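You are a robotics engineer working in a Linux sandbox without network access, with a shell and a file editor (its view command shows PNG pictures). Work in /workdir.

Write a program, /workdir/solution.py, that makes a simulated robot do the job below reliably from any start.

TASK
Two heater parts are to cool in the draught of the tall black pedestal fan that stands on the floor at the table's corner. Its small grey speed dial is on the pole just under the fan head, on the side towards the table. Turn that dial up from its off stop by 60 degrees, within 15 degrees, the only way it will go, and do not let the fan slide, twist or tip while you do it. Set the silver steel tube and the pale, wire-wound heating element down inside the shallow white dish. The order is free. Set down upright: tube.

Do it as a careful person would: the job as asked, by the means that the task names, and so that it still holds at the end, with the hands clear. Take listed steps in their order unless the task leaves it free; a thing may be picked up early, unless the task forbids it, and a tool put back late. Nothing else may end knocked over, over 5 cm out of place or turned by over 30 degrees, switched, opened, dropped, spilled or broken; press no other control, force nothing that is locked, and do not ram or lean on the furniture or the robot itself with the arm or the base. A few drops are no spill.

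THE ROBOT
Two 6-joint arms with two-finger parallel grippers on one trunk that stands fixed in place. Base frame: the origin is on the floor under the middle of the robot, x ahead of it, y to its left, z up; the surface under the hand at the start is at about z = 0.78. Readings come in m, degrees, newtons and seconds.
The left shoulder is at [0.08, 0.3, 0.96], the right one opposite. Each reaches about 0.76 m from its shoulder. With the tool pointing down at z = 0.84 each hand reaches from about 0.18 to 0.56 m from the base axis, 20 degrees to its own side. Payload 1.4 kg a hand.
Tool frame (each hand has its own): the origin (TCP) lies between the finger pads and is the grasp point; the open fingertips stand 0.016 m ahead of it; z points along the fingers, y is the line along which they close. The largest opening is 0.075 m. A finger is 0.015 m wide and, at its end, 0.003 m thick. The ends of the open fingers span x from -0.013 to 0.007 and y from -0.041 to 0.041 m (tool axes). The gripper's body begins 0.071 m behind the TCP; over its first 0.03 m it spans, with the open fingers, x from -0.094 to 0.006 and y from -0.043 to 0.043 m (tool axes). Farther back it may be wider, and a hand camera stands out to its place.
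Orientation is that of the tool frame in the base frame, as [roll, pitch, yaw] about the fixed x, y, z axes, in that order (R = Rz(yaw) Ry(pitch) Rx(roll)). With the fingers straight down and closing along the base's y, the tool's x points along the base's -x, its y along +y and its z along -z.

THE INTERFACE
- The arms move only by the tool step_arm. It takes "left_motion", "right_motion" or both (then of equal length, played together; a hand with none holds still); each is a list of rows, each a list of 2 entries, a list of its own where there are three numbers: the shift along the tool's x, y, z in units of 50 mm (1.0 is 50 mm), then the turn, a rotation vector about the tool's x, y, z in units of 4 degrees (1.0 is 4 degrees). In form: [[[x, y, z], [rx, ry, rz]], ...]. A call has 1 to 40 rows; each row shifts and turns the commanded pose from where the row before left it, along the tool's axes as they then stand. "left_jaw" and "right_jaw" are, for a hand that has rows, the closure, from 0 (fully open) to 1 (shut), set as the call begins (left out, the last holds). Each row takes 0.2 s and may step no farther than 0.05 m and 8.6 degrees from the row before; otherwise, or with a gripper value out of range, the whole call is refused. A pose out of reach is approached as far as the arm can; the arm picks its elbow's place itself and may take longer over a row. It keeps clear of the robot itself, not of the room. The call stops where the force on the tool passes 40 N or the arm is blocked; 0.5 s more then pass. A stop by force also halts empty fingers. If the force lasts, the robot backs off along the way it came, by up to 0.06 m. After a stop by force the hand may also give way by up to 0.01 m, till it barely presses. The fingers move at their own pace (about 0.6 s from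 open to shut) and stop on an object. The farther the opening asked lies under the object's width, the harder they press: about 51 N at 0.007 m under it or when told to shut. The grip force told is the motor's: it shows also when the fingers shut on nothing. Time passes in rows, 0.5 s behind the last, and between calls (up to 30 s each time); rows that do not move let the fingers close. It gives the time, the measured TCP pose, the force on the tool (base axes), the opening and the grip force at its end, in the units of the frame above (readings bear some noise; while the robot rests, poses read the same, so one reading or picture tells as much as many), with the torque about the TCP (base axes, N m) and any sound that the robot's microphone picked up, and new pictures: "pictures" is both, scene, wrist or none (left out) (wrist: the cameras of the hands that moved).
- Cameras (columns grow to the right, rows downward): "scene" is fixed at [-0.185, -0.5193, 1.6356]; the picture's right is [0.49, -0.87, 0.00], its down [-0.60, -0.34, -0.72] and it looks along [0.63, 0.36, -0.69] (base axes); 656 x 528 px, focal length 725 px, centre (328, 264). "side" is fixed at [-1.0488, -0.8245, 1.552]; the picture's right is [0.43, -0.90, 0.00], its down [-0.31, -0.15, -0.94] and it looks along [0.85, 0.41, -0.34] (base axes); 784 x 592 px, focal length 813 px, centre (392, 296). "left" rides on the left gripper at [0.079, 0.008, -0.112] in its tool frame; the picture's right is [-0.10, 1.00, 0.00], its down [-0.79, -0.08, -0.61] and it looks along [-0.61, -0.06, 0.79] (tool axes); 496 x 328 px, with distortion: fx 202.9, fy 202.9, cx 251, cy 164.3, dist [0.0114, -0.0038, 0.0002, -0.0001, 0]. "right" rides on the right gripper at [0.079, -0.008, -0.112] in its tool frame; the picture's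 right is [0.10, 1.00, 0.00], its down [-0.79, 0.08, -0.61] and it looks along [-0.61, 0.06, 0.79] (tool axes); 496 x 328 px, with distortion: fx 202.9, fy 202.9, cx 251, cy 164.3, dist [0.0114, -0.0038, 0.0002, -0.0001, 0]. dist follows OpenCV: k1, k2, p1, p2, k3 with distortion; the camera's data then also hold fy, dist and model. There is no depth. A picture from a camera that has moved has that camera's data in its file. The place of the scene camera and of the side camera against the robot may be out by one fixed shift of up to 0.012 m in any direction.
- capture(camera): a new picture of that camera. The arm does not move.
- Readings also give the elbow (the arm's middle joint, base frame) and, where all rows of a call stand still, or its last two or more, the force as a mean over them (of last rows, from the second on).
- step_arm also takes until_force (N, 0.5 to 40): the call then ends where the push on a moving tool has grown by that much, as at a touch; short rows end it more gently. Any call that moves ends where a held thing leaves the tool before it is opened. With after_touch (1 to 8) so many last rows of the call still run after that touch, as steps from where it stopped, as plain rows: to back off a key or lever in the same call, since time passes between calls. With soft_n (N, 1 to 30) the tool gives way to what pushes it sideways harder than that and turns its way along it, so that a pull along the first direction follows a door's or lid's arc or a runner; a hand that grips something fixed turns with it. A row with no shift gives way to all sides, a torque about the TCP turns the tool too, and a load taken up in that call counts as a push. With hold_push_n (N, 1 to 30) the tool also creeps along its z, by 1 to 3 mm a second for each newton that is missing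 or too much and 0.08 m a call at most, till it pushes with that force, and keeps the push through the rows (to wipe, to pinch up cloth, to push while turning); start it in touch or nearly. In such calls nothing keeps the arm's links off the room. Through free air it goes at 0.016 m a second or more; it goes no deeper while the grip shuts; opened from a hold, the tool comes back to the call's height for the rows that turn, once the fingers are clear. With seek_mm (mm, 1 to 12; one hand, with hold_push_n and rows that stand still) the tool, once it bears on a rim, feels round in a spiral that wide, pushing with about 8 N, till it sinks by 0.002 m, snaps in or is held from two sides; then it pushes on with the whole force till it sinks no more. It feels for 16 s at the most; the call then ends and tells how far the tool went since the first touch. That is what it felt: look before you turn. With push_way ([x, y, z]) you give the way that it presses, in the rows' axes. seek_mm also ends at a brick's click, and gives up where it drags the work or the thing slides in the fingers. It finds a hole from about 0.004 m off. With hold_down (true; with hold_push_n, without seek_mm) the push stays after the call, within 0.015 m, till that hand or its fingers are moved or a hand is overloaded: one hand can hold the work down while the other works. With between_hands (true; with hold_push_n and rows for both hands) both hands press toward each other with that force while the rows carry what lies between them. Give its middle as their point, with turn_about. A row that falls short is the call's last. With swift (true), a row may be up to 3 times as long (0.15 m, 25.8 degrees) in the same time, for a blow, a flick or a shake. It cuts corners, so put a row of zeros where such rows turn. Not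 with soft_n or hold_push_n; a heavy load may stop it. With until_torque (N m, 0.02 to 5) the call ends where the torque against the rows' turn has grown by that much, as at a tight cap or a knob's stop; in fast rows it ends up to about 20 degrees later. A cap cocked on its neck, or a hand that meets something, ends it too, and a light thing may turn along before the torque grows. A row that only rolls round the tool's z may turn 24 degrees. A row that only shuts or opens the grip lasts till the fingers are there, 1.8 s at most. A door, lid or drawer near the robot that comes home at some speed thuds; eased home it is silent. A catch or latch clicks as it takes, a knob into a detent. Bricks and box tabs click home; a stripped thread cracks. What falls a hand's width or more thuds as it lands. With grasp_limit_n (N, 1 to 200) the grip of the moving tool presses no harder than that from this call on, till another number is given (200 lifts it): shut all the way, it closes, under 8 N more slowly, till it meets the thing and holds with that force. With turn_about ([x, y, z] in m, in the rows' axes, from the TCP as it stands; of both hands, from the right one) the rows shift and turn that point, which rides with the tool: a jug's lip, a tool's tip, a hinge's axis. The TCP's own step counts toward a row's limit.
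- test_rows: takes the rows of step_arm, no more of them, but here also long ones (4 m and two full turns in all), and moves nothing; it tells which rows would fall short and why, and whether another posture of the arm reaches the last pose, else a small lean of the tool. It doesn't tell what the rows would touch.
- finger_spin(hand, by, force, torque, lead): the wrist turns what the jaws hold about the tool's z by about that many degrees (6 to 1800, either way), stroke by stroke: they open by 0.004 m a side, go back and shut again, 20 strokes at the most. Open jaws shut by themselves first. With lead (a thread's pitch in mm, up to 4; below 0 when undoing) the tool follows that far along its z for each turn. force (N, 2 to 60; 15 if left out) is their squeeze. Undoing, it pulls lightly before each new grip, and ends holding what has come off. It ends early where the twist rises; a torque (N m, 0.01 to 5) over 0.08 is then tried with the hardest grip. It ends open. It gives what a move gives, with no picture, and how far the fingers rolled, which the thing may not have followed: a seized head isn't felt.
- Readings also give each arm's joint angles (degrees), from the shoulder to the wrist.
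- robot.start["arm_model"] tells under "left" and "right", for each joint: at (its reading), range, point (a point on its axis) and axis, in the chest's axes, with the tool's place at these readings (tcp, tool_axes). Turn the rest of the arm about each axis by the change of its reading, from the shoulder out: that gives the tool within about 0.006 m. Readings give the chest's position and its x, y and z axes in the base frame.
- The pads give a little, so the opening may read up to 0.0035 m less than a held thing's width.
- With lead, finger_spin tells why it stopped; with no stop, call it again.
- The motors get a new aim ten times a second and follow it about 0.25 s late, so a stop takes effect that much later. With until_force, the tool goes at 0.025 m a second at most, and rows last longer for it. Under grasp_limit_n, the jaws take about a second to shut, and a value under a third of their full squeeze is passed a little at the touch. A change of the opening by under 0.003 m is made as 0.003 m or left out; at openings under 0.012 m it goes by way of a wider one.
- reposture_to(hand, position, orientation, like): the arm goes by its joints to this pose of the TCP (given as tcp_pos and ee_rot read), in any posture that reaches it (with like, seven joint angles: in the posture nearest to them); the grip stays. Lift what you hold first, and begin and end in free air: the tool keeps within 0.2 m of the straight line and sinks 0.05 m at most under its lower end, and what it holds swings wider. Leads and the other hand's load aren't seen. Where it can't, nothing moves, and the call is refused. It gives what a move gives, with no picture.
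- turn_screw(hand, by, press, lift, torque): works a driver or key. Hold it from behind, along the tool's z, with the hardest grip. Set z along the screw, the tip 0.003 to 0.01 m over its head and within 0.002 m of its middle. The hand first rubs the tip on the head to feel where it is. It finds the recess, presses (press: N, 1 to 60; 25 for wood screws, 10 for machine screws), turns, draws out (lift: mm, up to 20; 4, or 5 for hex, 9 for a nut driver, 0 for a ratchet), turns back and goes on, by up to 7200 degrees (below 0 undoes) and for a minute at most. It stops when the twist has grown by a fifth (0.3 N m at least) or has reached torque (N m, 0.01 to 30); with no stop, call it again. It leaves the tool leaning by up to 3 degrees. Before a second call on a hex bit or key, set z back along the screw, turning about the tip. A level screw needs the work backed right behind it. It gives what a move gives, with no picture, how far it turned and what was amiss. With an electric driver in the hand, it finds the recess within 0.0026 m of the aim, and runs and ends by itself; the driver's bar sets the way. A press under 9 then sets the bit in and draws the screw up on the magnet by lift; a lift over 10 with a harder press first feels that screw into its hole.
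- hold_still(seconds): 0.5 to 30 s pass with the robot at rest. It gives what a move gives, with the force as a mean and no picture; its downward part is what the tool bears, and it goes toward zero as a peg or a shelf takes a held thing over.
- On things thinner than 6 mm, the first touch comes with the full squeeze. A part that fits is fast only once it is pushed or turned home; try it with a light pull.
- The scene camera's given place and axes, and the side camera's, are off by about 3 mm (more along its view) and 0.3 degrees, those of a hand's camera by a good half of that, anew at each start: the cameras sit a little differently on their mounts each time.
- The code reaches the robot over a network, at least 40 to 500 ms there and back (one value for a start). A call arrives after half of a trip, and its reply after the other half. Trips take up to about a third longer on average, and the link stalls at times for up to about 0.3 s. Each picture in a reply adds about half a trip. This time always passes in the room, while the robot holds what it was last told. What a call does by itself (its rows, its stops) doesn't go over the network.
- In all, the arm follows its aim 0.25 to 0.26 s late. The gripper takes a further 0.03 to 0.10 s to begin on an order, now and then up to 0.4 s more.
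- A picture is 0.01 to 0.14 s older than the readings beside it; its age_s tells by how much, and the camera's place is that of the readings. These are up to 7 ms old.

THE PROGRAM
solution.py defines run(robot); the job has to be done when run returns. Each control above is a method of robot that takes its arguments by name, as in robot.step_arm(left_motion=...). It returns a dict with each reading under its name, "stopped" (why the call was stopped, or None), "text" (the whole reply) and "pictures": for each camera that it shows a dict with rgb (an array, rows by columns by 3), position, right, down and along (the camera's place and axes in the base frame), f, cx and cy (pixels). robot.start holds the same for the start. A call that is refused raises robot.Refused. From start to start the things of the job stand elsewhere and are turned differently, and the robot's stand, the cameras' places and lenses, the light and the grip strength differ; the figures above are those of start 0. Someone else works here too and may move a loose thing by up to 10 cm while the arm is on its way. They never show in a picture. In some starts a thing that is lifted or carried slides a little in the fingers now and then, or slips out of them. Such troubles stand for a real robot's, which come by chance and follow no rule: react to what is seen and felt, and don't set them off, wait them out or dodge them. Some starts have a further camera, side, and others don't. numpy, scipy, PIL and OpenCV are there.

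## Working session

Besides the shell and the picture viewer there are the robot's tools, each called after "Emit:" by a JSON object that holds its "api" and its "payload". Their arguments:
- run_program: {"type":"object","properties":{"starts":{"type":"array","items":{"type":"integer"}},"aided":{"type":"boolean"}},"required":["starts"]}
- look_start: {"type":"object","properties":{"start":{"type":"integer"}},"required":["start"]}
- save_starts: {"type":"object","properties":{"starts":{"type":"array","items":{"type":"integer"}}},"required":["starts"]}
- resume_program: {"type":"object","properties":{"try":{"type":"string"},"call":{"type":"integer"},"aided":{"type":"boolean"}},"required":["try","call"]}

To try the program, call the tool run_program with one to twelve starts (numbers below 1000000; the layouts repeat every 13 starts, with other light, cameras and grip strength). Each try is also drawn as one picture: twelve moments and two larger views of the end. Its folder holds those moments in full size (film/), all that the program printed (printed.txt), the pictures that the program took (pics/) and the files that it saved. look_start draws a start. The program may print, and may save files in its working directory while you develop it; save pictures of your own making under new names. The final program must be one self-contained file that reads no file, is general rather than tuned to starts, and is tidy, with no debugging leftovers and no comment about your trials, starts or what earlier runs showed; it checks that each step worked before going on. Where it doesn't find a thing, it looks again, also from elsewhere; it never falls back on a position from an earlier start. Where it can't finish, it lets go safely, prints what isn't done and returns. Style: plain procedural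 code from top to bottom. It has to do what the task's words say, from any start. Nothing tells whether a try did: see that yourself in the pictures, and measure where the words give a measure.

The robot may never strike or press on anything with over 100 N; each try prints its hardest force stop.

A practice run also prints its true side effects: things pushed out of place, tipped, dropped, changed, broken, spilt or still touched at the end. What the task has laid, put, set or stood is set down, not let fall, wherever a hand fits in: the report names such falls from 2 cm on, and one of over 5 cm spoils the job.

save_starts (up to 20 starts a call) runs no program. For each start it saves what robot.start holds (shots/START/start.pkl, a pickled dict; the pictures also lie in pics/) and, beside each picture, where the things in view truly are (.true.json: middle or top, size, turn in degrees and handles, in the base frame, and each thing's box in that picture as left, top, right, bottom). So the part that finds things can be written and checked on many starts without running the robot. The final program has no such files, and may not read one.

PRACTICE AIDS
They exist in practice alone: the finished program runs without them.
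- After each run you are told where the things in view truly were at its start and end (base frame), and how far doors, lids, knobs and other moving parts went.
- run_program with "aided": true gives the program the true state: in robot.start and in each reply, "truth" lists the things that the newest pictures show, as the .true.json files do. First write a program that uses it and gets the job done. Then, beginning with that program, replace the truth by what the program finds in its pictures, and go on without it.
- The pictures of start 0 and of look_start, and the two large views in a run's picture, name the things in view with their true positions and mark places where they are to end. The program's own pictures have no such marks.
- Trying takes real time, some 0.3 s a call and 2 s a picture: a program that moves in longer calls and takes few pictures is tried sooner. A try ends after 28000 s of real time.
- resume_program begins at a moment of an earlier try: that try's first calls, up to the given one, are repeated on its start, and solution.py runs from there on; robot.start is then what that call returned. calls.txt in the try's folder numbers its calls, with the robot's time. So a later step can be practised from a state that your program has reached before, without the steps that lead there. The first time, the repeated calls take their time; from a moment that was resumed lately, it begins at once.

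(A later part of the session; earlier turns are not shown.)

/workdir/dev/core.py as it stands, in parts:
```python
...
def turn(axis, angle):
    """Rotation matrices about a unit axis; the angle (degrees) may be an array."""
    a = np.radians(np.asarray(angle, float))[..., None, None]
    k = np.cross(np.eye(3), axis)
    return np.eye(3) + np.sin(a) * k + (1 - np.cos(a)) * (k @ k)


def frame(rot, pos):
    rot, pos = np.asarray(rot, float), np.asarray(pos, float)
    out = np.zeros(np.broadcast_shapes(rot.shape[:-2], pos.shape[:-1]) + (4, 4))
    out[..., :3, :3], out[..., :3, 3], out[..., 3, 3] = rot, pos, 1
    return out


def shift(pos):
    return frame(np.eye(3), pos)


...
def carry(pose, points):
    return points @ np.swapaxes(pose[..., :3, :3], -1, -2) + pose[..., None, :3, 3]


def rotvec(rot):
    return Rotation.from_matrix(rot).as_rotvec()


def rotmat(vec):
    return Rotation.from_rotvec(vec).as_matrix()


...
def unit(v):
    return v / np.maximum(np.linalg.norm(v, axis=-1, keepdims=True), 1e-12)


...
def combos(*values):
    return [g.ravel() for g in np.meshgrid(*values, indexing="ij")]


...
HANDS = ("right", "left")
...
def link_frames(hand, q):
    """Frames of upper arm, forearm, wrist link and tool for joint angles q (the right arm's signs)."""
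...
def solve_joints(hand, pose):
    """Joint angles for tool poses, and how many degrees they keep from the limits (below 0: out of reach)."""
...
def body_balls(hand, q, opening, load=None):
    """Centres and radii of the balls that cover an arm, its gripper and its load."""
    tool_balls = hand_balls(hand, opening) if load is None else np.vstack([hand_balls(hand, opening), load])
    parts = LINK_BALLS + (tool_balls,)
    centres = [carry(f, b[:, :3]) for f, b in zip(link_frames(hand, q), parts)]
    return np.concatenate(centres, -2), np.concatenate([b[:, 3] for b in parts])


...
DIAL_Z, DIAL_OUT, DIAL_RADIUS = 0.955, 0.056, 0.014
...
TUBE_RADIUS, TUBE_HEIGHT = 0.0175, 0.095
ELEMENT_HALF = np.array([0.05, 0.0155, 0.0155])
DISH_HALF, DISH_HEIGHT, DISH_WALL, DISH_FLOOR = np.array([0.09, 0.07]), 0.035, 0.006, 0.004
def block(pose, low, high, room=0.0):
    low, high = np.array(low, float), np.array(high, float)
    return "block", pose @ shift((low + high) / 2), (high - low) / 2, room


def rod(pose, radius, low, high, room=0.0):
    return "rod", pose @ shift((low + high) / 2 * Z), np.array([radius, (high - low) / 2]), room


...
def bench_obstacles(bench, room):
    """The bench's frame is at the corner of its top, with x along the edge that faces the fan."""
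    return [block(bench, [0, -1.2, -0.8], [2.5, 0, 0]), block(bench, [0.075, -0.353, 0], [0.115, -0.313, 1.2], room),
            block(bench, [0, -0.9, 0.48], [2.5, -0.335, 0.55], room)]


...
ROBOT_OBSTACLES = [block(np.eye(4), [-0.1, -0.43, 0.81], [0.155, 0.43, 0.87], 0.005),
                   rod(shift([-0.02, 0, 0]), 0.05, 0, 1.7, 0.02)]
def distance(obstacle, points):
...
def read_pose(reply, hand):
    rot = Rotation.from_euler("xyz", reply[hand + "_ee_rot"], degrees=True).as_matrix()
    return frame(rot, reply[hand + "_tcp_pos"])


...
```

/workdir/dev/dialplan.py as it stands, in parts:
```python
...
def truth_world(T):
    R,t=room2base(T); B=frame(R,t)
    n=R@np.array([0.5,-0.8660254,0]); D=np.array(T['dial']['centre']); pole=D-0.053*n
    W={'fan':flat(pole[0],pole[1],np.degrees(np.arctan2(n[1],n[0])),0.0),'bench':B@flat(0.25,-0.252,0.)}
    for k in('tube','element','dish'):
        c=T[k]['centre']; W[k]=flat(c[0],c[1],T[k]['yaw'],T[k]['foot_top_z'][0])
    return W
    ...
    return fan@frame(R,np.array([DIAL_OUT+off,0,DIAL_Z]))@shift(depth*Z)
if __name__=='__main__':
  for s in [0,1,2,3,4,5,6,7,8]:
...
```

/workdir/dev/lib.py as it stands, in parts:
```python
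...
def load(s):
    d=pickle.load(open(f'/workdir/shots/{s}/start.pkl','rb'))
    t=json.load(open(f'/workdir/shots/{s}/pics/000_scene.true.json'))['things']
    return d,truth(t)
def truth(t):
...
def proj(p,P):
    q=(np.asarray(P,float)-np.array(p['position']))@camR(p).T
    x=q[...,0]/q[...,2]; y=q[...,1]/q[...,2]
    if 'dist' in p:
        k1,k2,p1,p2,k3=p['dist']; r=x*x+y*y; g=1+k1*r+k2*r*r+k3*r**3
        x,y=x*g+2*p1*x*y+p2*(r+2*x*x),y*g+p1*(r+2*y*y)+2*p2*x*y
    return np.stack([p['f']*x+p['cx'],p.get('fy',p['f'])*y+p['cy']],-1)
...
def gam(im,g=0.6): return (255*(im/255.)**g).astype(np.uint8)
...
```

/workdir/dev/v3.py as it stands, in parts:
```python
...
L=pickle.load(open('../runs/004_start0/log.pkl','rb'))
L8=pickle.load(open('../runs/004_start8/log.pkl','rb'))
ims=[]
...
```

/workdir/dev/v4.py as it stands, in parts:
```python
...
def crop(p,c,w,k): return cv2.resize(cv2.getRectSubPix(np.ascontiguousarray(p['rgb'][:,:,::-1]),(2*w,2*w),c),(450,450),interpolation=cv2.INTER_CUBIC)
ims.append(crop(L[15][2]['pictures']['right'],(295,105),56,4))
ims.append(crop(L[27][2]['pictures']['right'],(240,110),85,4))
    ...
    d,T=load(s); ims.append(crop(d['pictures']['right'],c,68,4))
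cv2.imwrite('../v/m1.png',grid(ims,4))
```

View /workdir/v/m1.png

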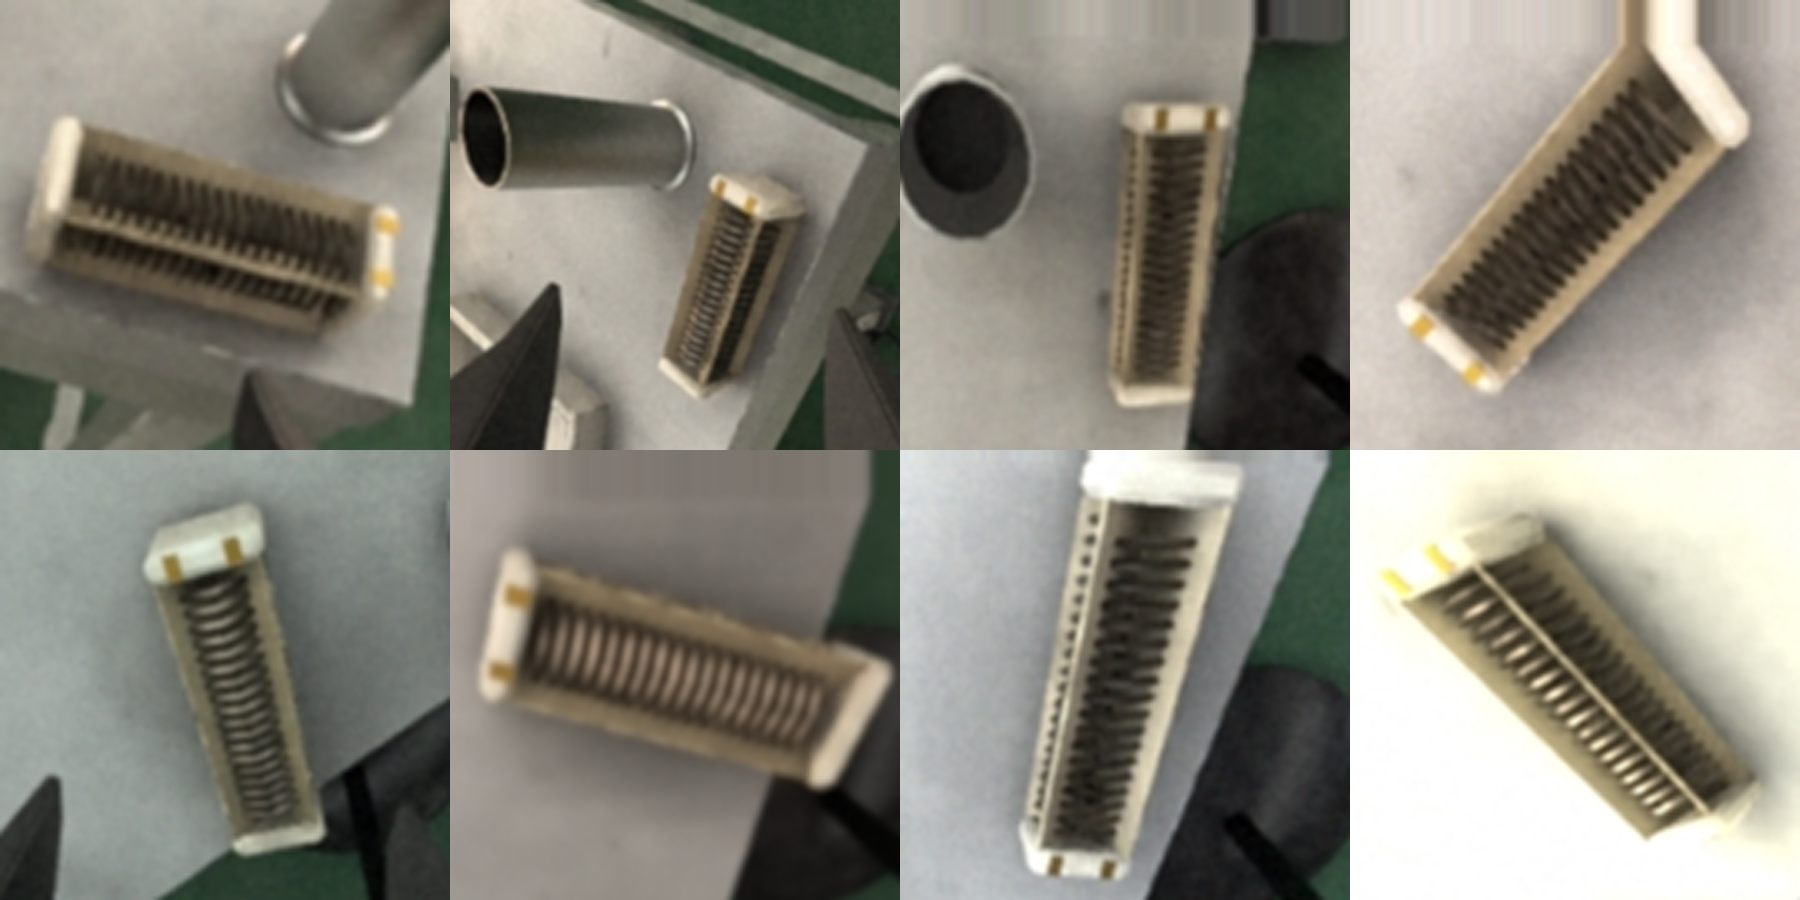

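```bash
cd /workdir/dev; cat > vis.py <<'E'
from core import *

# ---------------------------------------------------------------- pictures


def project(view, points, camera=None):
    """Pixels of base-frame points; those behind or far beside the lens land outside the picture."""
    camera = view["camera"] if camera is None else camera
    p = (points - camera[:3, 3]) @ camera[:3, :3]
    xy = p[..., :2] / np.maximum(p[..., 2:], 0.005)
    r = np.minimum((xy ** 2).sum(-1, keepdims=True), 3)
    return xy * (1 + view["dist"][0] * r + view["dist"][1] * r * r) * view["focal"] + view["centre"]


def sample(image, pixels):
    """Interpolated picture values at pixels of any array shape; zero outside."""
    flat_pixels = np.clip(pixels, -9, 9999).reshape(-1, 2).astype(np.float32)
    grid = np.pad(flat_pixels, ((0, -len(flat_pixels) % 512), (0, 0))).reshape(-1, 512, 2)
    values = cv2.remap(image, grid, None, cv2.INTER_LINEAR).reshape(grid.shape[0] * 512, -1)
    return values[:len(flat_pixels)].reshape(pixels.shape[:-1] + image.shape[2:])


def corners(low, high):
    return np.stack(combos(*zip(low, high)), -1).astype(float)


def circle(radius, z, count=24):
    a = np.linspace(0, 2 * np.pi, count, endpoint=False)
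    return np.stack([radius * np.cos(a), radius * np.sin(a), np.full(count, z)], -1)


def cover(view, points, grow):
    """Mark as hidden the part of the picture that the convex body with these corners takes up."""
    pixels = np.clip(project(view, points), -4000, 4000).astype(np.int32)
    hull = cv2.convexHull(pixels)
    cv2.fillConvexPoly(view["free"], hull, 0)
    cv2.polylines(view["free"], [hull], True, 0, 2 * grow + 1)


def make_view(picture, reply, name):
    """A picture with its camera, the likely error of that camera's pose, and the robot masked out."""
    rgb = picture["rgb"].astype(np.float32)
    axes = Rotation.from_matrix(np.array([picture[k] for k in ("right", "down", "along")]).T).as_matrix()
    view = {"camera": frame(axes, picture["position"]), "centre": np.array([picture["cx"], picture["cy"]]),
            "focal": np.array([picture["f"], picture.get("fy", picture["f"])]), "dist": picture.get("dist", (0, 0)),
            "image": np.log(cv2.GaussianBlur(rgb, (0, 0), 0.6) + 10), "free": np.ones(rgb.shape[:2], np.float32)}
    view["free"][[0, 1, -2, -1]] = view["free"][:, [0, 1, -2, -1]] = 0
    if name in HANDS:
        tool, half = read_pose(reply, name), reply[name + "_width"] / 2
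        view["pivot"], view["doubt"] = tool[:3, 3], np.r_[[np.radians(3)] * 3, [0.005] * 3]
        cover(view, carry(tool, corners([-0.094, -0.046, -0.09], [0.009, 0.046, -0.061])), 4)
        for s in (-1, 1):
            finger = np.vstack([corners([-0.006, half, 0.015], [0.007, half + 0.003, 0.015]),
                                corners([-0.08, half, -0.075], [0.009, half + 0.026, -0.061]),
                                [[0.005, half + 0.019, -0.045]]])
            cover(view, carry(tool, finger * [1, s, 1]), 4)
    else:
        view["pivot"], view["doubt"] = view["camera"][:3, 3], np.r_[[np.radians(0.3)] * 3, [0.007] * 3]
        for hand in HANDS:
            q = solve_joints(hand, read_pose(reply, hand))[0]
            centres, radii = body_balls(hand, q, reply[hand + "_width"])
            depths = (centres - view["camera"][:3, 3]) @ view["camera"][:3, 2]
            for pixel, size in zip(project(view, centres), (radii + 0.006) / np.maximum(depths, 0.1)):
                cv2.circle(view["free"], np.clip(pixel, -4000, 4000).astype(int).tolist(), int(size * picture["f"]), 0, -1)
    return view


# ---------------------------------------------------------------- edge models
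# An edge model has one row for each point on an edge: its place, the edge's direction, and what lies to the
# left of that direction as the camera sees it (1: the brighter side, -1: the darker side, 0: either).


def trace(path, sign, step, closed=True):
    path = np.array(path, float)
    path = np.vstack([path, path[:1]]) if closed else path
    way = np.r_[0, np.cumsum(np.linalg.norm(np.diff(path, axis=0), axis=1))]
    count = max(int(round(way[-1] / step)), 1)
    marks = (np.arange(count) + 0.5) / count * way[-1]
    points = np.stack([np.interp(marks, way, c) for c in path.T], -1)
    return np.c_[points, unit(np.diff(path, axis=0))[np.searchsorted(way, marks) - 1], np.full(count, sign)]


def outline(points, eye, sign, step):
    """The silhouette of a convex body, with the body to its left."""
    ahead = unit(points.mean(0) - eye)
    right = unit(np.cross(ahead, [0.3, 0.2, 1]))
    rays = (points - eye) / np.maximum((points - eye) @ ahead, 0.005)[:, None]
    plane = np.stack([rays @ right, rays @ np.cross(right, ahead)], -1).astype(np.float32)
    return trace(points[cv2.convexHull(plane, returnPoints=False)[:, 0]], sign, step)


def rectangle(a, b, z):
    return [[-a, -b, z], [a, -b, z], [a, b, z], [-a, b, z]]


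def dish_edges(eye):
    return np.vstack([trace(rectangle(*DISH_HALF, DISH_HEIGHT), 1, 0.008),
                      trace(rectangle(*(DISH_HALF - DISH_WALL), DISH_HEIGHT), -1, 0.008)])


def tube_edges(eye):
    body = outline(np.vstack([circle(TUBE_RADIUS, 0.003), circle(TUBE_RADIUS, TUBE_HEIGHT)]), eye, -1, 0.004)
    body[:, 6] = 0
    mouth = trace(circle(TUBE_RADIUS - 0.0012, TUBE_HEIGHT), -1, 0.003)
    return np.vstack([body[body[:, 2] < TUBE_HEIGHT - 0.003], mouth])


def element_edges(eye):
    (a, b, _), inner = ELEMENT_HALF, 0.043
    body = outline(corners([-inner, 0.001 - b, 0.001], [inner, b - 0.001, 2 * b - 0.001]), eye, 0, 0.004)
    ends = trace(rectangle(inner, b, 2 * b), -1, 0.003)
    return np.vstack([body[np.abs(body[:, 3]) > 0.9], ends[np.abs(ends[:, 4]) > 0.9]])


# ---------------------------------------------------------------- fitting


def eye_in(pose, camera):
    return (camera[:3, 3] - pose[:3, 3]) @ pose[:3, :3]


def edge_pixels(view, edges, pose, camera=None):
    """Where the edge points lie in the picture, and the direction to their left."""
    pixels = project(view, carry(pose, edges[:, :3]), camera)
    along = unit(project(view, carry(pose, edges[:, :3] + 0.001 * edges[:, 3:6]), camera) - pixels)
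    return pixels, np.stack([along[..., 1], -along[..., 0]], -1)


def contrast(step, sign):
    """How well a colour step across an edge agrees with what the model expects there."""
    return np.where(sign == 0, np.sqrt((step ** 2).mean(-1)), step.mean(-1) * sign)


def find_edges(view, edges, pose, camera, reach):
    """For each edge point: its pixel and normal, how far along the normal an edge lies, and how clear it is."""
    pixels, normals = edge_pixels(view, edges, pose, camera)
    marks = np.arange(-reach - 1.5, reach + 1.6, 0.5)
    line = pixels[:, None] + marks[:, None] * normals[:, None]
    beside = normals[:, None, ::-1] * [1, -1]
    colours = sum(sample(view["image"], line + k * beside) for k in (-1, 0, 1)) / 3
    strength = contrast(colours[:, 4:] - colours[:, :-4], edges[:, 6:7])
    strength *= sample(view["free"], line[:, 2:-2]) > 0.99
    marks, left, middle, right = marks[3:-3], strength[:, :-2], strength[:, 1:-1], strength[:, 2:]
    peaks = np.where((middle > left) & (middle >= right), np.tanh(middle / 0.12), 0)
    rows, best = np.arange(len(edges)), np.argmax(peaks * np.exp(-(marks / reach) ** 2), 1)
    a, b, c = left[rows, best], middle[rows, best], right[rows, best]
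    offsets = marks[best] + 0.25 * (a - c) / np.minimum(a - 2 * b + c, -1e-9)
    seen = sample(view["free"], pixels) > 0.99
    return pixels, normals, np.clip(offsets, -reach, reach), np.maximum(peaks[rows, best], 0) * seen, seen
E
cat > errstudy.py <<'E'
from vis import *
from lib import truth, grid, gam, load
from dialplan import truth_world
import pickle, sys
np.set_printoptions(precision=2,suppress=True,linewidth=200)
def bench_edges(eye): return np.vstack([trace([[0,0,0],[1.2,0,0]],-1,0.015,False),trace([[0,-0.36,0],[0,0,0]],-1,0.015,False)])
def pole_edges(eye):
    e=outline(np.vstack([circle(0.016,0.1),circle(0.016,0.88)]),eye,0,0.02); e=e[np.abs(e[:,5])>0.9]
    return np.vstack([e,trace(circle(0.2,0.015),0,0.04)])
MODELS={'dish':dish_edges,'tube':tube_edges,'element':element_edges,'bench':bench_edges,'fan':pole_edges}
def moved(view,x): return shift(view['pivot']+x[3:])@frame(rotmat(x[:3]),np.zeros(3))@shift(-view['pivot'])@view['camera']
def score(view,W,x,reach=3):
    cam=moved(view,x); s=0;n=0
    for k,m in MODELS.items():
        e=m(eye_in(W[k],cam)); p,nn,o,w,seen=find_edges(view,e,W[k],cam,reach); s+=(w*np.exp(-(o/reach*2)**2)).sum(); n+=seen.sum()
    return s,n
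def fitcam(view,W,x0,reaches=(10,8,6,4,3,3,2,2)):
    x=x0.copy(); P=np.diag(1/np.r_[[0.06]*3,[0.015]*3]**2)
    for reach in reaches:
        cam=moved(view,x); A=P.copy(); b=-P@x
        for k,m in MODELS.items():
            e=m(eye_in(W[k],cam)); p,n,o,w,seen=find_edges(view,e,W[k],cam,reach)
            pts=carry(W[k],e[:,:3])
            J=np.stack([((project(view,pts,moved(view,x+1e-4*d))-p)*n).sum(-1)/1e-4 for d in np.eye(6)],-1)
            w=w/(1+(o/reach*2.5)**2)/1.0
            A+=J.T@(J*w[:,None]); b+=J.T@(w*o)
        x=x+np.linalg.solve(A,b)
    return x,np.linalg.inv(A)
def show(view,rgb,W,cam,models=MODELS,k=1):
    im=cv2.resize(gam(rgb[:,:,::-1],0.7),None,fx=k,fy=k,interpolation=cv2.INTER_CUBIC); im[cv2.resize(view['free'],None,fx=k,fy=k)<0.5]//=2
    for n,m in models.items():
        if n not in W: continue
        e=m(eye_in(W[n],cam)); p,nn,o,w,seen=find_edges(view,e,W[n],cam,2)
        for a,ww in zip(p[seen],w[seen]): cv2.circle(im,((a+0.5)*k-0.5).round().astype(int).tolist(),1,(0,255,0) if ww>0.5 else (0,0,255),-1 if k>1 else 1)
    return im
if __name__=='__main__':
    f=sys.argv[1]
    L=pickle.load(open(f'../runs/{f}/log.pkl','rb')); L=[l[2] if isinstance(l,tuple) else l for l in L]
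    W=truth_world(truth(L[0]['truth'])); ims=[]; out=[]
    rng=np.random.default_rng(0)
    for i,r in enumerate(L):
        for h in HANDS:
            if h not in r['pictures']: continue
            v=make_view(r['pictures'][h],r,h); tool=read_pose(r,h)
            c=[np.r_[rng.normal(size=3)*0.05,0,0,0] for _ in range(150)]; c.sort(key=lambda x:-score(v,W,x,6)[0])
            res=[fitcam(v,W,x) for x in c[:5]]; x,C=max(res,key=lambda t:score(v,W,t[0])[0]); s,n=score(v,W,x)
            q=solve_joints(h,tool)[0]
            print(i,h,q.round(),'rot tool',np.degrees(x[:3]@tool[:3,:3]),'world',np.degrees(x[:3]),'tr',x[3:]*1000,'sd',np.degrees(np.sqrt(np.diag(C)[:3].max())).round(2),(np.sqrt(np.diag(C)[3:].max())*1000).round(1),'s %.2f'%(s/max(n,1)),n)
            out.append((i,h,q,tool,x,C,s,n)); im=show(v,r['pictures'][h]['rgb'],W,moved(v,x)); cv2.putText(im,str(i),(5,20),0,0.6,(0,255,255),2); ims.append(im)
    pickle.dump(out,open(f'err_{f}.pkl','wb')); cv2.imwrite('../v/m1.png',grid(ims[:12],4))
E
python3 errstudy.py 002_start0; python3 errstudy.py 004_start0
```

```text
0 right [-0. 27. 93. 60.  0. -0.] rot tool [-4.65  1.56  2.19] world [ 4.66  1.55 -2.18] tr [ 2.51 -1.37 -0.8 ] sd 0.07 0.3 s 0.71 217
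0 left [ 0. 27. 93. 60. -0.  0.] rot tool [0.36 4.   2.25] world [-0.34  4.02 -2.23] tr [-12.77   9.05   0.08] sd 1.3 11.0 s 0.93 92
1 right [-4. 25. 76. 79.  0. -4.] rot tool [-5.09  1.12  1.6 ] world [ 5.09  1.1  -1.61] tr [ 6.09 -3.84 -7.36] sd 0.08 0.5 s 0.68 273
2 right [-14.  25.  77.  79.   0.  31.] rot tool [-2.88  4.07  2.68] world [ 4.88  0.88 -2.72] tr [6.64 5.31 4.8 ] sd 0.11 0.5 s 0.61 280
3 right [ -4.  21.  83.  77.   0. -63.] rot tool [-3.86 -3.2   2.96] world [ 4.69  1.67 -3.  ] tr [-3.6   2.26 -4.35] sd 0.09 0.3 s 0.65 397
4 right [-12.  20.  89.  53.  -4. -12.] rot tool [-5.6  0.9  2.1] world [ 5.98  0.96 -0.13] tr [ 5.79 -1.03 -7.95] sd 0.11 0.5 s 0.64 245
5 right [-13.  25.  90.  25.  -8. -11.] rot tool [-5.25  2.81  2.62] world [5.7  2.84 1.37] tr [-3.57  5.72  0.98] sd 0.53 1.4 s 0.79 136
6 right [-10.  56.  43.  36.  -1.  -1.] rot tool [-1.16  0.63  1.8 ] world [ 2.16  0.32 -0.45] tr [0.  9.  6.5] sd 2.83 15.0 s 0.99 29
7 right [-13.  27.  90.  25.  -8. -10.] rot tool [-4.7   2.08  2.99] world [5.55 2.03 0.66] tr [-5.85  7.21 -0.2 ] sd 0.42 1.1 s 0.79 143
8 right [-9. 15. 90. 75. -0. -9.] rot tool [-4.71  0.93  2.64] world [ 4.68  0.94 -2.69] tr [ 1.43  0.62 10.67] sd 0.08 0.7 s 0.64 350
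9 right [-4. 16. 93. 86.  1. -4.] rot tool [-4.78  0.93  2.8 ] world [ 3.94  0.95 -3.88] tr [1.85 3.84 2.68] sd 0.11 1.0 s 0.74 271
10 right [-4. 16. 93. 86.  1. -3.] rot tool [-5.06  0.83  2.42] world [ 4.29  0.84 -3.6 ] tr [  2.59  -0.74 -10.67] sd 0.12 1.3 s 0.66 279
11 right [-4. 16. 93. 86.  1. -4.] rot tool [-4.79  1.04  2.83] world [ 3.93  1.05 -3.93] tr [2.26 4.56 3.28] sd 0.08 0.7 s 0.81 280
12 right [-4. 16. 93. 86.  1. -4.] rot tool [-4.8   1.05  2.82] world [ 3.94  1.06 -3.93] tr [2.31 4.46 2.83] sd 0.08 0.7 s 0.84 278
13 right [-4. 16. 93. 86.  1. -4.] rot tool [-5.09  0.74  2.72] world [ 4.25  0.75 -3.9 ] tr [1.17 3.49 5.19] sd 0.12 1.1 s 0.71 268
0 right [-0. 27. 93. 60.  0. -0.] rot tool [-4.65  1.56  2.19] world [ 4.66  1.55 -2.18] tr [ 2.51 -1.37 -0.8 ] sd 0.07 0.3 s 0.71 217
0 left [ 0. 27. 93. 60. -0.  0.] rot tool [0.36 4.   2.25] world [-0.34  4.02 -2.23] tr [-12.77   9.05   0.08] sd 1.3 11.0 s 0.93 92
3 right [-26.  38.  69.  65.  -3.  51.] rot tool [-0.18  3.66  2.82] world [ 3.97  0.68 -2.27] tr [10.84  6.52  0.82] sd 0.44 1.1 s 0.64 125
5 right [ -2.  43.  83.  24.  36. -51.] rot tool [-5.91  8.33 -2.71] world [-0.22  9.6  -4.42] tr [ 2.28 -1.31  0.01] sd 0.3 0.6 s 0.30 141
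7 right [-29.  56.  37.  74. -29. -94.] rot tool [-2.51 -5.38  3.69] world [ 6.87  1.12 -0.57] tr [ 3.27  9.68 -8.44] sd 0.08 0.4 s 0.54 309
9 right [ -13.   -5.  146.  -12.    5. -107.] rot tool [-3.39 -7.1   0.93] world [5.72 4.09 3.64] tr [ 5.9  -5.6  -2.57] sd 0.27 0.8 s 0.50 260
11 right [ -8. -14. 149.  -4.  10. 106.] rot tool [3.33 1.96 1.93] world [3.91 1.74 0.56] tr [ 6.2   0.19 -4.3 ] sd 0.17 0.4 s 0.64 251
13 right [ 40.  32. 105.  63.  36. 105.] rot tool [-4.94  5.91 -0.63] world [ 7.32 -0.02  2.47] tr [-3.53 -8.5   5.13] sd 0.21 1.4 s 0.55 271
15 right [ 44.  47.  87.  79.  41. -49.] rot tool [-4.02  3.36  1.34] world [-3.86  0.53 -3.75] tr [-9.73 -2.67 -6.24] sd 0.19 0.7 s 0.55 215
17 right [ 63. -31. 137.  80.  33. -84.] rot tool [-2.65 -3.51  1.23] world [ 0.49  3.7  -2.64] tr [-9.31 -7.85  2.3 ] sd 0.11 0.9 s 0.69 266
19 right [-43. -23. 142.  43. -32. -84.] rot tool [-2.5  -1.62 -1.37] world [1.59 0.2  2.86] tr [-2.76 -1.93  2.34] sd 0.13 0.6 s 0.32 422
21 right [-58. -30. 147.  43. -36. -27.] rot tool [-5.44 -1.28  3.75] world [ 5.92 -3.18 -0.36] tr [11.88  6.38  5.21] sd 0.1 0.4 s 0.60 362
23 right [-58. -30. 147.  43. -36. -27.] rot tool [-5.76 -2.87  1.32] world [ 4.15 -4.96  1.14] tr [13.22 -1.7  -9.9 ] sd 0.16 0.7 s 0.34 366
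25 right [-64.  36. 111.  63. -37. -34.] rot tool [ 5.97  4.53 -1.29] world [-2.96  5.06  4.84] tr [-10.36  -2.61  -2.29] sd 0.14 1.1 s 0.37 307
27 right [ 37.  31. 102.  77.  38.  32.] rot tool [-2.52  4.23  0.91] world [ 1.49  2.64 -3.99] tr [11.68  3.65  8.46] sd 0.13 0.7 s 0.42 273
29 right [ 85. -51. 144.  73.  42. -65.] rot tool [-4.52 -1.65  3.42] world [ 0.16  4.44 -3.89] tr [  3.43 -10.82 -10.73] sd 0.13 0.9 s 0.61 295
31 right [ 44. -48. 141.  70.  12. -56.] rot tool [-3.92 -2.    2.11] world [ 2.11  4.22 -1.25] tr [-19.71 -11.93  36.73] sd 0.11 2.2 s 0.80 193
33 right [ 42.  32.  87.   7.  -7. -57.] rot tool [-2.59 -2.13  3.43] world [2.44 4.09 0.6 ] tr [-5.14  2.72 -0.  ] sd 3.11 15.0 s 0.99 13
35 right [ 35.  37.  85.  -5. -17.  -3.] rot tool [-2.35 -0.06  3.48] world [2.65 3.2  0.61] tr [-6.1   3.36 -0.  ] sd 3.21 15.0 s 0.93 6
37 right [ 33.  48. 103. -61. -25. -24.] rot tool [ 0.03 -0.75 -0.11] world [ 0.54 -0.46  0.27] tr [ 1.03  7.25 -0.  ] sd 3.28 15.0 s 0.63 7
39 right [ 36.  53. 110. -70. -16. -75.] rot tool [-2.18 -0.15  3.18] world [0.39 3.8  0.57] tr [-2.32  8.15  0.  ] sd 3.17 15.0 s 0.98 26
41 right [ 45.  53. 104. -54.  14. -91.] rot tool [-4.01 -0.6   1.53] world [-0.74  4.27 -0.07] tr [  4.34   9.15 -10.03] sd 2.8 12.5 s 0.93 59
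43 right [ 50.  55. 102. -66.  19. -59.] rot tool [-0.08 -0.3   1.82] world [1.6  0.88 0.28] tr [ 4.44  5.75 -0.  ] sd 3.24 15.0 s 0.92 17
45 right [ 39.  57. 103. -76.  29.  14.] rot tool [-0.28  3.27 -2.67] world [-3.28  2.49  0.95] tr [-5.09  1.04  1.13] sd 3.07 6.7 s 0.80 44
47 right [  50.   51.   81.   -1.   48. -108.] rot tool [-9.61 -2.96 -4.48] world [-5.6   8.99 -3.01] tr [19.88 22.28 29.81] sd 3.09 5.2 s 0.68 61
49 right [ 52.  56.  55.  14.  50. -37.] rot tool [-2.65  0.94  1.66] world [ 1.81  2.69 -0.37] tr [ 8.69  7.33 -0.  ] sd 3.27 15.0 s 0.99 25
51 right [ 51.  62.  35.  61.  44. -98.] rot tool [-3.31 -3.86  1.67] world [ 1.68  4.53 -2.29] tr [  1.02  -1.71 -16.3 ] sd 1.48 4.7 s 0.88 96
```

View /workdir/v/m1.png

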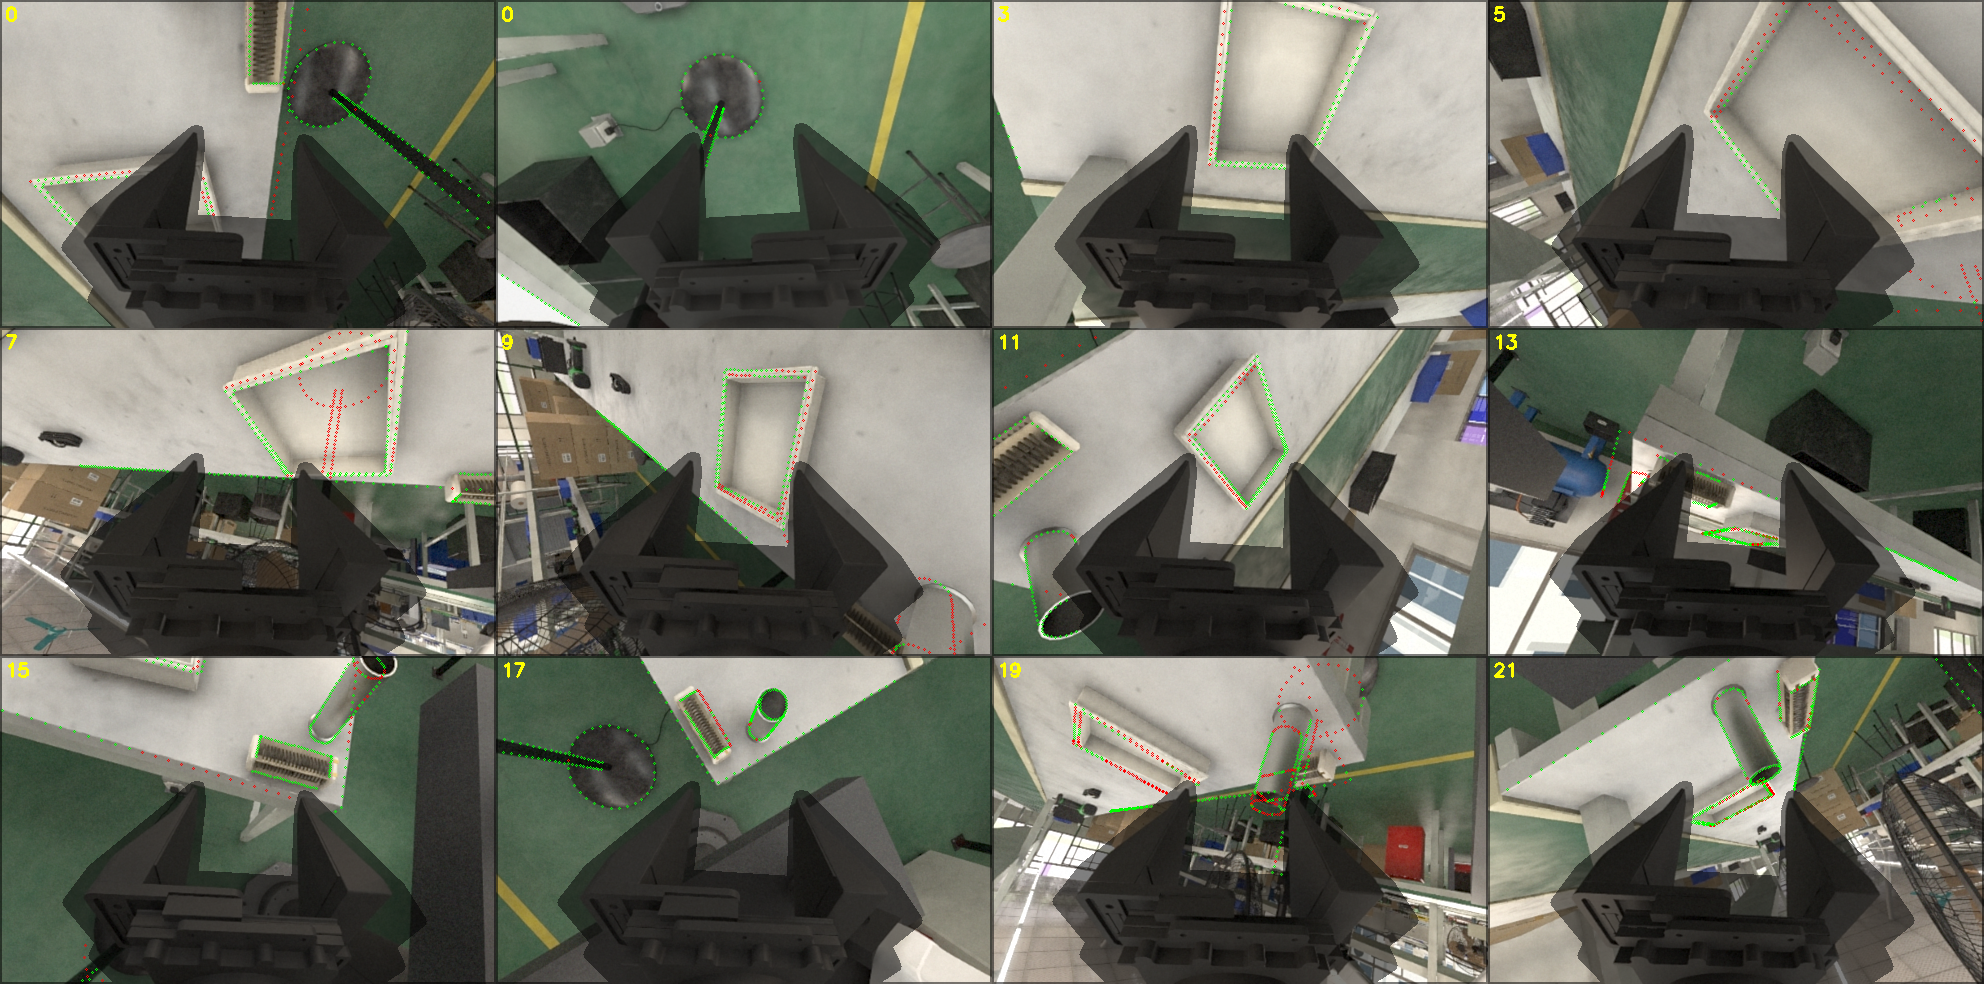

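```bash
cd /workdir/dev
cat > bundle.py <<'E'
from vis import *
from lib import truth, grid, gam, load
from dialplan import truth_world
import pickle, sys
np.set_printoptions(precision=2,suppress=True,linewidth=200)
D0=dict(bx=0.0,by=-0.005,bw=0.36,da=0.09,db=0.07,dw=0.007,dh=0.035,tr=0.0175,tw=0.0012,th=0.095,ei=0.043,eb=0.0145,
  px=0.0,py=0.0,pr=0.016,br=0.2,bz=0.015,xa=-0.032,xb=0.032,xy=0.035,xc=0.008,xz0=0.895,xz1=1.02,ur=0.016,
  mr=0.068,mz=1.17,m0=-0.125,m1=-0.06,m2=0.10,m3=0.12,mr0=0.05,mr3=0.055,kr=0.0145,k0=0.051,k1=0.061,sr=0.0065,s0=0.036,cr=0.3,cn=0.215)
AX=frame(turn(Y,90),np.zeros(3))
def ringx(r,x,z,n=24): return carry(AX,circle(r,x,n))+z*Z
def models(D,ref):
    def fan(eye):
        o=np.array([D['px'],D['py'],0])
        e=outline(np.vstack([circle(D['pr'],0.1),circle(D['pr'],0.88)])+o,eye,0,0.02); e=e[np.abs(e[:,5])>0.9]
        e2=outline(np.vstack([circle(D['ur'],1.035),circle(D['ur'],1.075)])+o,eye,0,0.005); e2=e2[np.abs(e2[:,5])>0.9]
        b=trace(circle(D['br'],D['bz'])+o,0,0.04)
        c=D['xc']; lo=np.array([D['xa'],-D['xy'],D['xz0']]); hi=np.array([D['xb'],D['xy'],D['xz1']])
        bx=outline(np.vstack([corners(lo+c*(1-a),hi-c*(1-a)) for a in np.eye(3)])+o,eye,0,0.005)
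        m=outline(np.vstack([ringx(D['mr0'],D['m0'],D['mz']),ringx(D['mr'],D['m1'],D['mz']),ringx(D['mr'],D['m2'],D['mz']),ringx(D['mr3'],D['m3'],D['mz'])])+o,eye,0,0.012)
        k=outline(np.vstack([ringx(D['kr']-0.002,D['k0'],DIAL_Z),ringx(D['kr'],D['k0']+0.002,DIAL_Z),ringx(D['kr'],D['k1']-0.002,DIAL_Z),ringx(D['kr']-0.002,D['k1'],DIAL_Z)]),eye,0,0.002)
        s=outline(np.vstack([ringx(D['sr'],D['s0']+0.002,DIAL_Z),ringx(D['sr'],D['k0']-0.002,DIAL_Z)]),eye,0,0.002); s=s[np.abs(s[:,3])>0.9]
        return [e,e2,b,bx,m,k,s]
    def bench(eye):
        x,y=D['bx'],D['by']
        return [trace([[x,y,0],[1.2,y,0]],-1,0.015,False),trace([[x,-0.35,0],[x,y,0]],-1,0.015,False)]
    def dish(eye): return [trace(rectangle(D['da'],D['db'],D['dh']),1,0.008),trace(rectangle(D['da']-D['dw'],D['db']-D['dw'],D['dh']),-1,0.008)]
    def tube(eye):
        body=outline(np.vstack([circle(D['tr'],0.006),circle(D['tr'],0.09)]),eye,0,0.004)
        return [body[np.abs(body[:,5])>0.9],trace(circle(D['tr']-D['tw'],D['th']),-1,0.003)]
    def element(eye):
        i,b=D['ei'],D['eb']
        body=outline(corners([-i,-b,0.0155-b],[i,b,0.0155+b]),eye,0,0.004); ends=trace(rectangle(i,0.012,0.031),-1,0.003)
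        return [body[np.abs(body[:,3])>0.9],ends[np.abs(ends[:,4])>0.9]]
    return dict(fan=fan,bench=bench,dish=dish,tube=tube,element=element)
def moved(view,x): return shift(view['pivot']+x[3:])@frame(rotmat(x[:3]),np.zeros(3))@shift(-view['pivot'])@view['camera']
def occl(W):
    f=W['fan']; head=f@frame(turn(Y,90),1.17*Z)
    return [block(W['bench'],[0.006,-1.2,-0.04],[2.5,-0.012,-0.002]),bench_obstacles(W['bench'],0)[1],rod(W['tube'],0.014,0,0.09),block(W['element'],[-0.04,-0.011,0.004],[0.04,0.011,0.026]),
      block(f,[-0.026,-0.028,0.9],[0.026,0.028,1.012]),rod(head,0.06,-0.06,0.1),rod(f,0.012,0,1.1),rod(f@frame(turn(Y,90),DIAL_Z*Z),0.012,0.052,0.06),('cage',head@shift(0.215*Z),None,0),ROBOT_OBSTACLES[0]]
def visible(obs,pts,eye):
    d=eye-pts; L=np.linalg.norm(d,axis=1,keepdims=True); s=np.r_[np.arange(0.004,0.1,0.004),np.arange(0.1,1.2,0.012)]
    P=pts[:,None]+d[:,None]/L[:,None]*np.minimum(s[None,:,None],L[:,None])
    return np.min([distance(o,P).min(1) for o in obs],0)>0
def alledges(D,W,cam):
    M=models(D,None); return {k:M[k](eye_in(W[k],cam)) for k in M}
def system(it,D,reach,keys,free_obj=True):
    v,W,x=it['v'],it['W'],it['x']; cam=moved(v,x); E=alledges(D,W,cam)
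    if 'vis' not in it or it['visn']!=[len(e) for k in E for e in E[k]] or reach>3:
        it['vis']={k:visible(occl(W),carry(W[k],np.vstack(E[k])[:,:3]),cam[:3,3]) for k in E}; it['visn']=[len(e) for k in E for e in E[k]]
    Ed=[alledges(dict(D,**{n:D[n]+1e-5}),W,cam) for n in keys]
    Js=[];os=[];ws=[];sc=0;ns=0
    for k in E:
        e=np.vstack(E[k]); p,n,o,w,seen=find_edges(v,e,W[k],cam,reach); w=w*it['vis'][k]; pts=carry(W[k],e[:,:3])
        sc+=(w*np.exp(-(o/1.5)**2)).sum(); ns+=(seen*it['vis'][k]).sum()
        J=[((project(v,pts,moved(v,x+1e-4*d))-p)*n).sum(-1)/1e-4 for d in np.eye(6)]
        for F in Ed:
            e2=np.vstack(F[k])
            j=((project(v,carry(W[k],e2[:,:3]),cam)-p)*n).sum(-1)/1e-5 if e2.shape==e.shape else np.zeros(len(e))
            j[np.abs(j)>2e4]=0; J.append(j)
        Js.append(np.stack(J,-1)); os.append(o); ws.append(w/(1+(o/reach*3)**2))
    J,o,w=np.vstack(Js),np.concatenate(os),np.concatenate(ws)
    return J.T@(J*w[:,None]),J.T@(w*o),sc,ns
def prior(it): return np.diag(1/(np.r_[[0.06]*3,[0.008]*3] if it['cam'] in HANDS else np.r_[[0.005]*3,[0.008]*3])**2)
def fit1(it,D,x0,reaches=(8,6,4,3,2)):
    it['x']=x0.copy(); P=prior(it)
    for reach in reaches:
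        A,b,sc,ns=system(it,D,reach,[]); it['x']=it['x']+np.linalg.solve(A+P,b-P@it['x'])
    it['C']=np.linalg.inv(A+P); it['sc'],it['ns']=sc,ns
    return it['x'],sc
def show(it,D,k=1):
    v=it['v']; cam=moved(v,it['x']); W=it['W']; E=alledges(D,W,cam)
    im=cv2.resize(gam(it['rgb'][:,:,::-1],0.6),None,fx=k,fy=k,interpolation=cv2.INTER_CUBIC)
    for n in E:
        e=np.vstack(E[n]); p,nn,o,w,seen=find_edges(v,e,W[n],cam,2); seen&=visible(occl(W),carry(W[n],e[:,:3]),cam[:3,3])
        for a,ww in zip(p[seen],w[seen]): cv2.circle(im,((a+0.5)*k-0.5).round().astype(int).tolist(),1,(0,255,0) if ww>0.5 else (0,0,255),-1 if k>1 else 1)
    cv2.putText(im,it['tag'],(5,20),0,0.6,(0,255,255),2); return im
def wristrot(q,h,dq):
    R=link_frames(h,q)[3][:3,:3]; R2=link_frames(h,q+np.r_[0,0,0,dq])[3][:3,:3]; return rotvec(R2@R.T)
def item(r,c,W,tag):
    it=dict(v=make_view(r['pictures'][c],r,c),rgb=r['pictures'][c]['rgb'],W=W,cam=c,tag=tag,x=np.zeros(6))
    if c in HANDS: it['tool']=read_pose(r,c); it['q']=solve_joints(c,it['tool'])[0]
    return it
def quick(it,D,xs,reach=6):
    v,W=it['v'],it['W']; E=alledges(D,W,v['camera']); out=[]
    E={k:np.vstack(e) for k,e in E.items()}; E={k:e[visible(occl(W),carry(W[k],e[:,:3]),v['camera'][:3,3])][::2] for k,e in E.items()}
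    for x in xs:
        s=0
        for k,e in E.items():
            if len(e): p,n,o,w,seen=find_edges(v,e,W[k],moved(v,x),reach); s+=(w*np.exp(-(o/reach*2)**2)).sum()
        out.append(s)
    return xs[np.argsort(out)[::-1]]
if __name__=='__main__':
    items=[]; rng=np.random.default_rng(0); D=dict(D0)
    for s in range(20):
        d,T=load(s); W=truth_world(T)
        for c in('scene',):
            it=item(d,c,W,f'{s}{c}'); xs=quick(it,D,np.c_[np.zeros((40,3)),rng.normal(size=(40,3))*0.009],4)
            x=max([fit1(it,D,x,(4,3,2)) for x in xs[:2]],key=lambda t:t[1])[0]; fit1(it,D,x,(2,)); items.append(it)
    for f in('002_start0','004_start0','004_start8'):
        L=pickle.load(open(f'../runs/{f}/log.pkl','rb')); L=[l[2] if isinstance(l,tuple) else l for l in L][:11 if f[2]=='2' else None]
        W=truth_world(truth(L[0]['truth'])); dq={}
        for i,r in enumerate(L):
            for h in HANDS:
                if h not in r['pictures']: continue
                it=item(r,h,W,f'{f[2]}{f[-1]}:{i}{h[0]}'); it['run']=f[-1]
                if h not in dq: xs=np.c_[rng.normal(size=(200,3))*0.05,np.zeros((200,3))]
                else: xs=np.c_[wristrot(it['q'],h,dq[h])+rng.normal(size=(50,3))*0.012,rng.normal(size=(50,3))*0.003]
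                xs=quick(it,D,xs); x=max([fit1(it,D,x) for x in xs[:3]],key=lambda t:t[1])[0]; fit1(it,D,x,(2,))
                if h not in dq: dq[h]=solve_joints(h,frame(rotmat(x[:3])@it['tool'][:3,:3],it['tool'][:3,3]))[0][3:]*0+np.degrees(x[:3]@it['tool'][:3,:3])[[1,0,2]]
                items.append(it)
    keys=list(D)
    for rnd in range(10):
        reach=[4,4,3,3,3,2,2,2,2,2][rnd]
        S=np.diag([1/0.004**2]*len(keys)); g=-S@np.array([D[k]-D0[k] for k in keys])*0.2; parts=[]
        for it in items:
            A,b,sc,ns=system(it,D,reach,keys); it['sc'],it['ns']=sc,ns; P=prior(it); Ai=np.linalg.inv(A[:6,:6]+P); bi=b[:6]-P@it['x']; it['C']=Ai
            if sc>0.3*ns: S+=A[6:,6:]-A[6:,:6]@Ai@A[:6,6:]; g+=b[6:]-A[6:,:6]@Ai@bi
            parts.append((Ai,bi,A[:6,6:]))
        dd=np.linalg.solve(S,g)
        for k,a in zip(keys,dd): D[k]+=a
        for it,(Ai,bi,B) in zip(items,parts): it['x']=it['x']+Ai@(bi-B@dd)
        print(rnd,np.mean([it['sc']/max(it['ns'],1) for it in items]),flush=True)
    print({k:round(float(v),4) for k,v in D.items()})
    pickle.dump((D,items),open('bundle.pkl','wb'))
E
time python3 bundle.py
```

```text
0 0.6143787689984167
1 0.6402347218950896
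2 0.6697023252683829
3 0.6796300034614667
4 0.6847355687775457
5 0.6941946609498552
6 0.6985204197972253
7 0.7029618268412575
8 0.7046055043489483
9 0.7062601495152144
{'bx': 0.0002, 'by': -0.0076, 'bw': 0.36, 'da': 0.0949, 'db': 0.0751, 'dw': 0.0092, 'dh': 0.0334, 'tr': 0.0177, 'tw': 0.0016, 'th': 0.0959, 'ei': 0.0417, 'eb': 0.0142, 'px': 0.0075, 'py': -0.0004, 'pr': 0.016, 'br': 0.2003, 'bz': 0.0172, 'xa': -0.0294, 'xb': 0.0288, 'xy': 0.0323, 'xc': 0.0073, 'xz0': 0.9, 'xz1': 1.016, 'ur': 0.0147, 'mr': 0.067, 'mz': 1.1684, 'm0': -0.1235, 'm1': -0.0697, 'm2': 0.0985, 'm3': 0.1162, 'mr0': 0.0503, 'mr3': 0.0508, 'kr': 0.0134, 'k0': 0.0529, 'k1': 0.0623, 'sr': 0.0061, 's0': 0.036, 'cr': 0.3, 'cn': 0.215}
real	5m58.053s
user	6m32.238s
sys	0m2.197s
```

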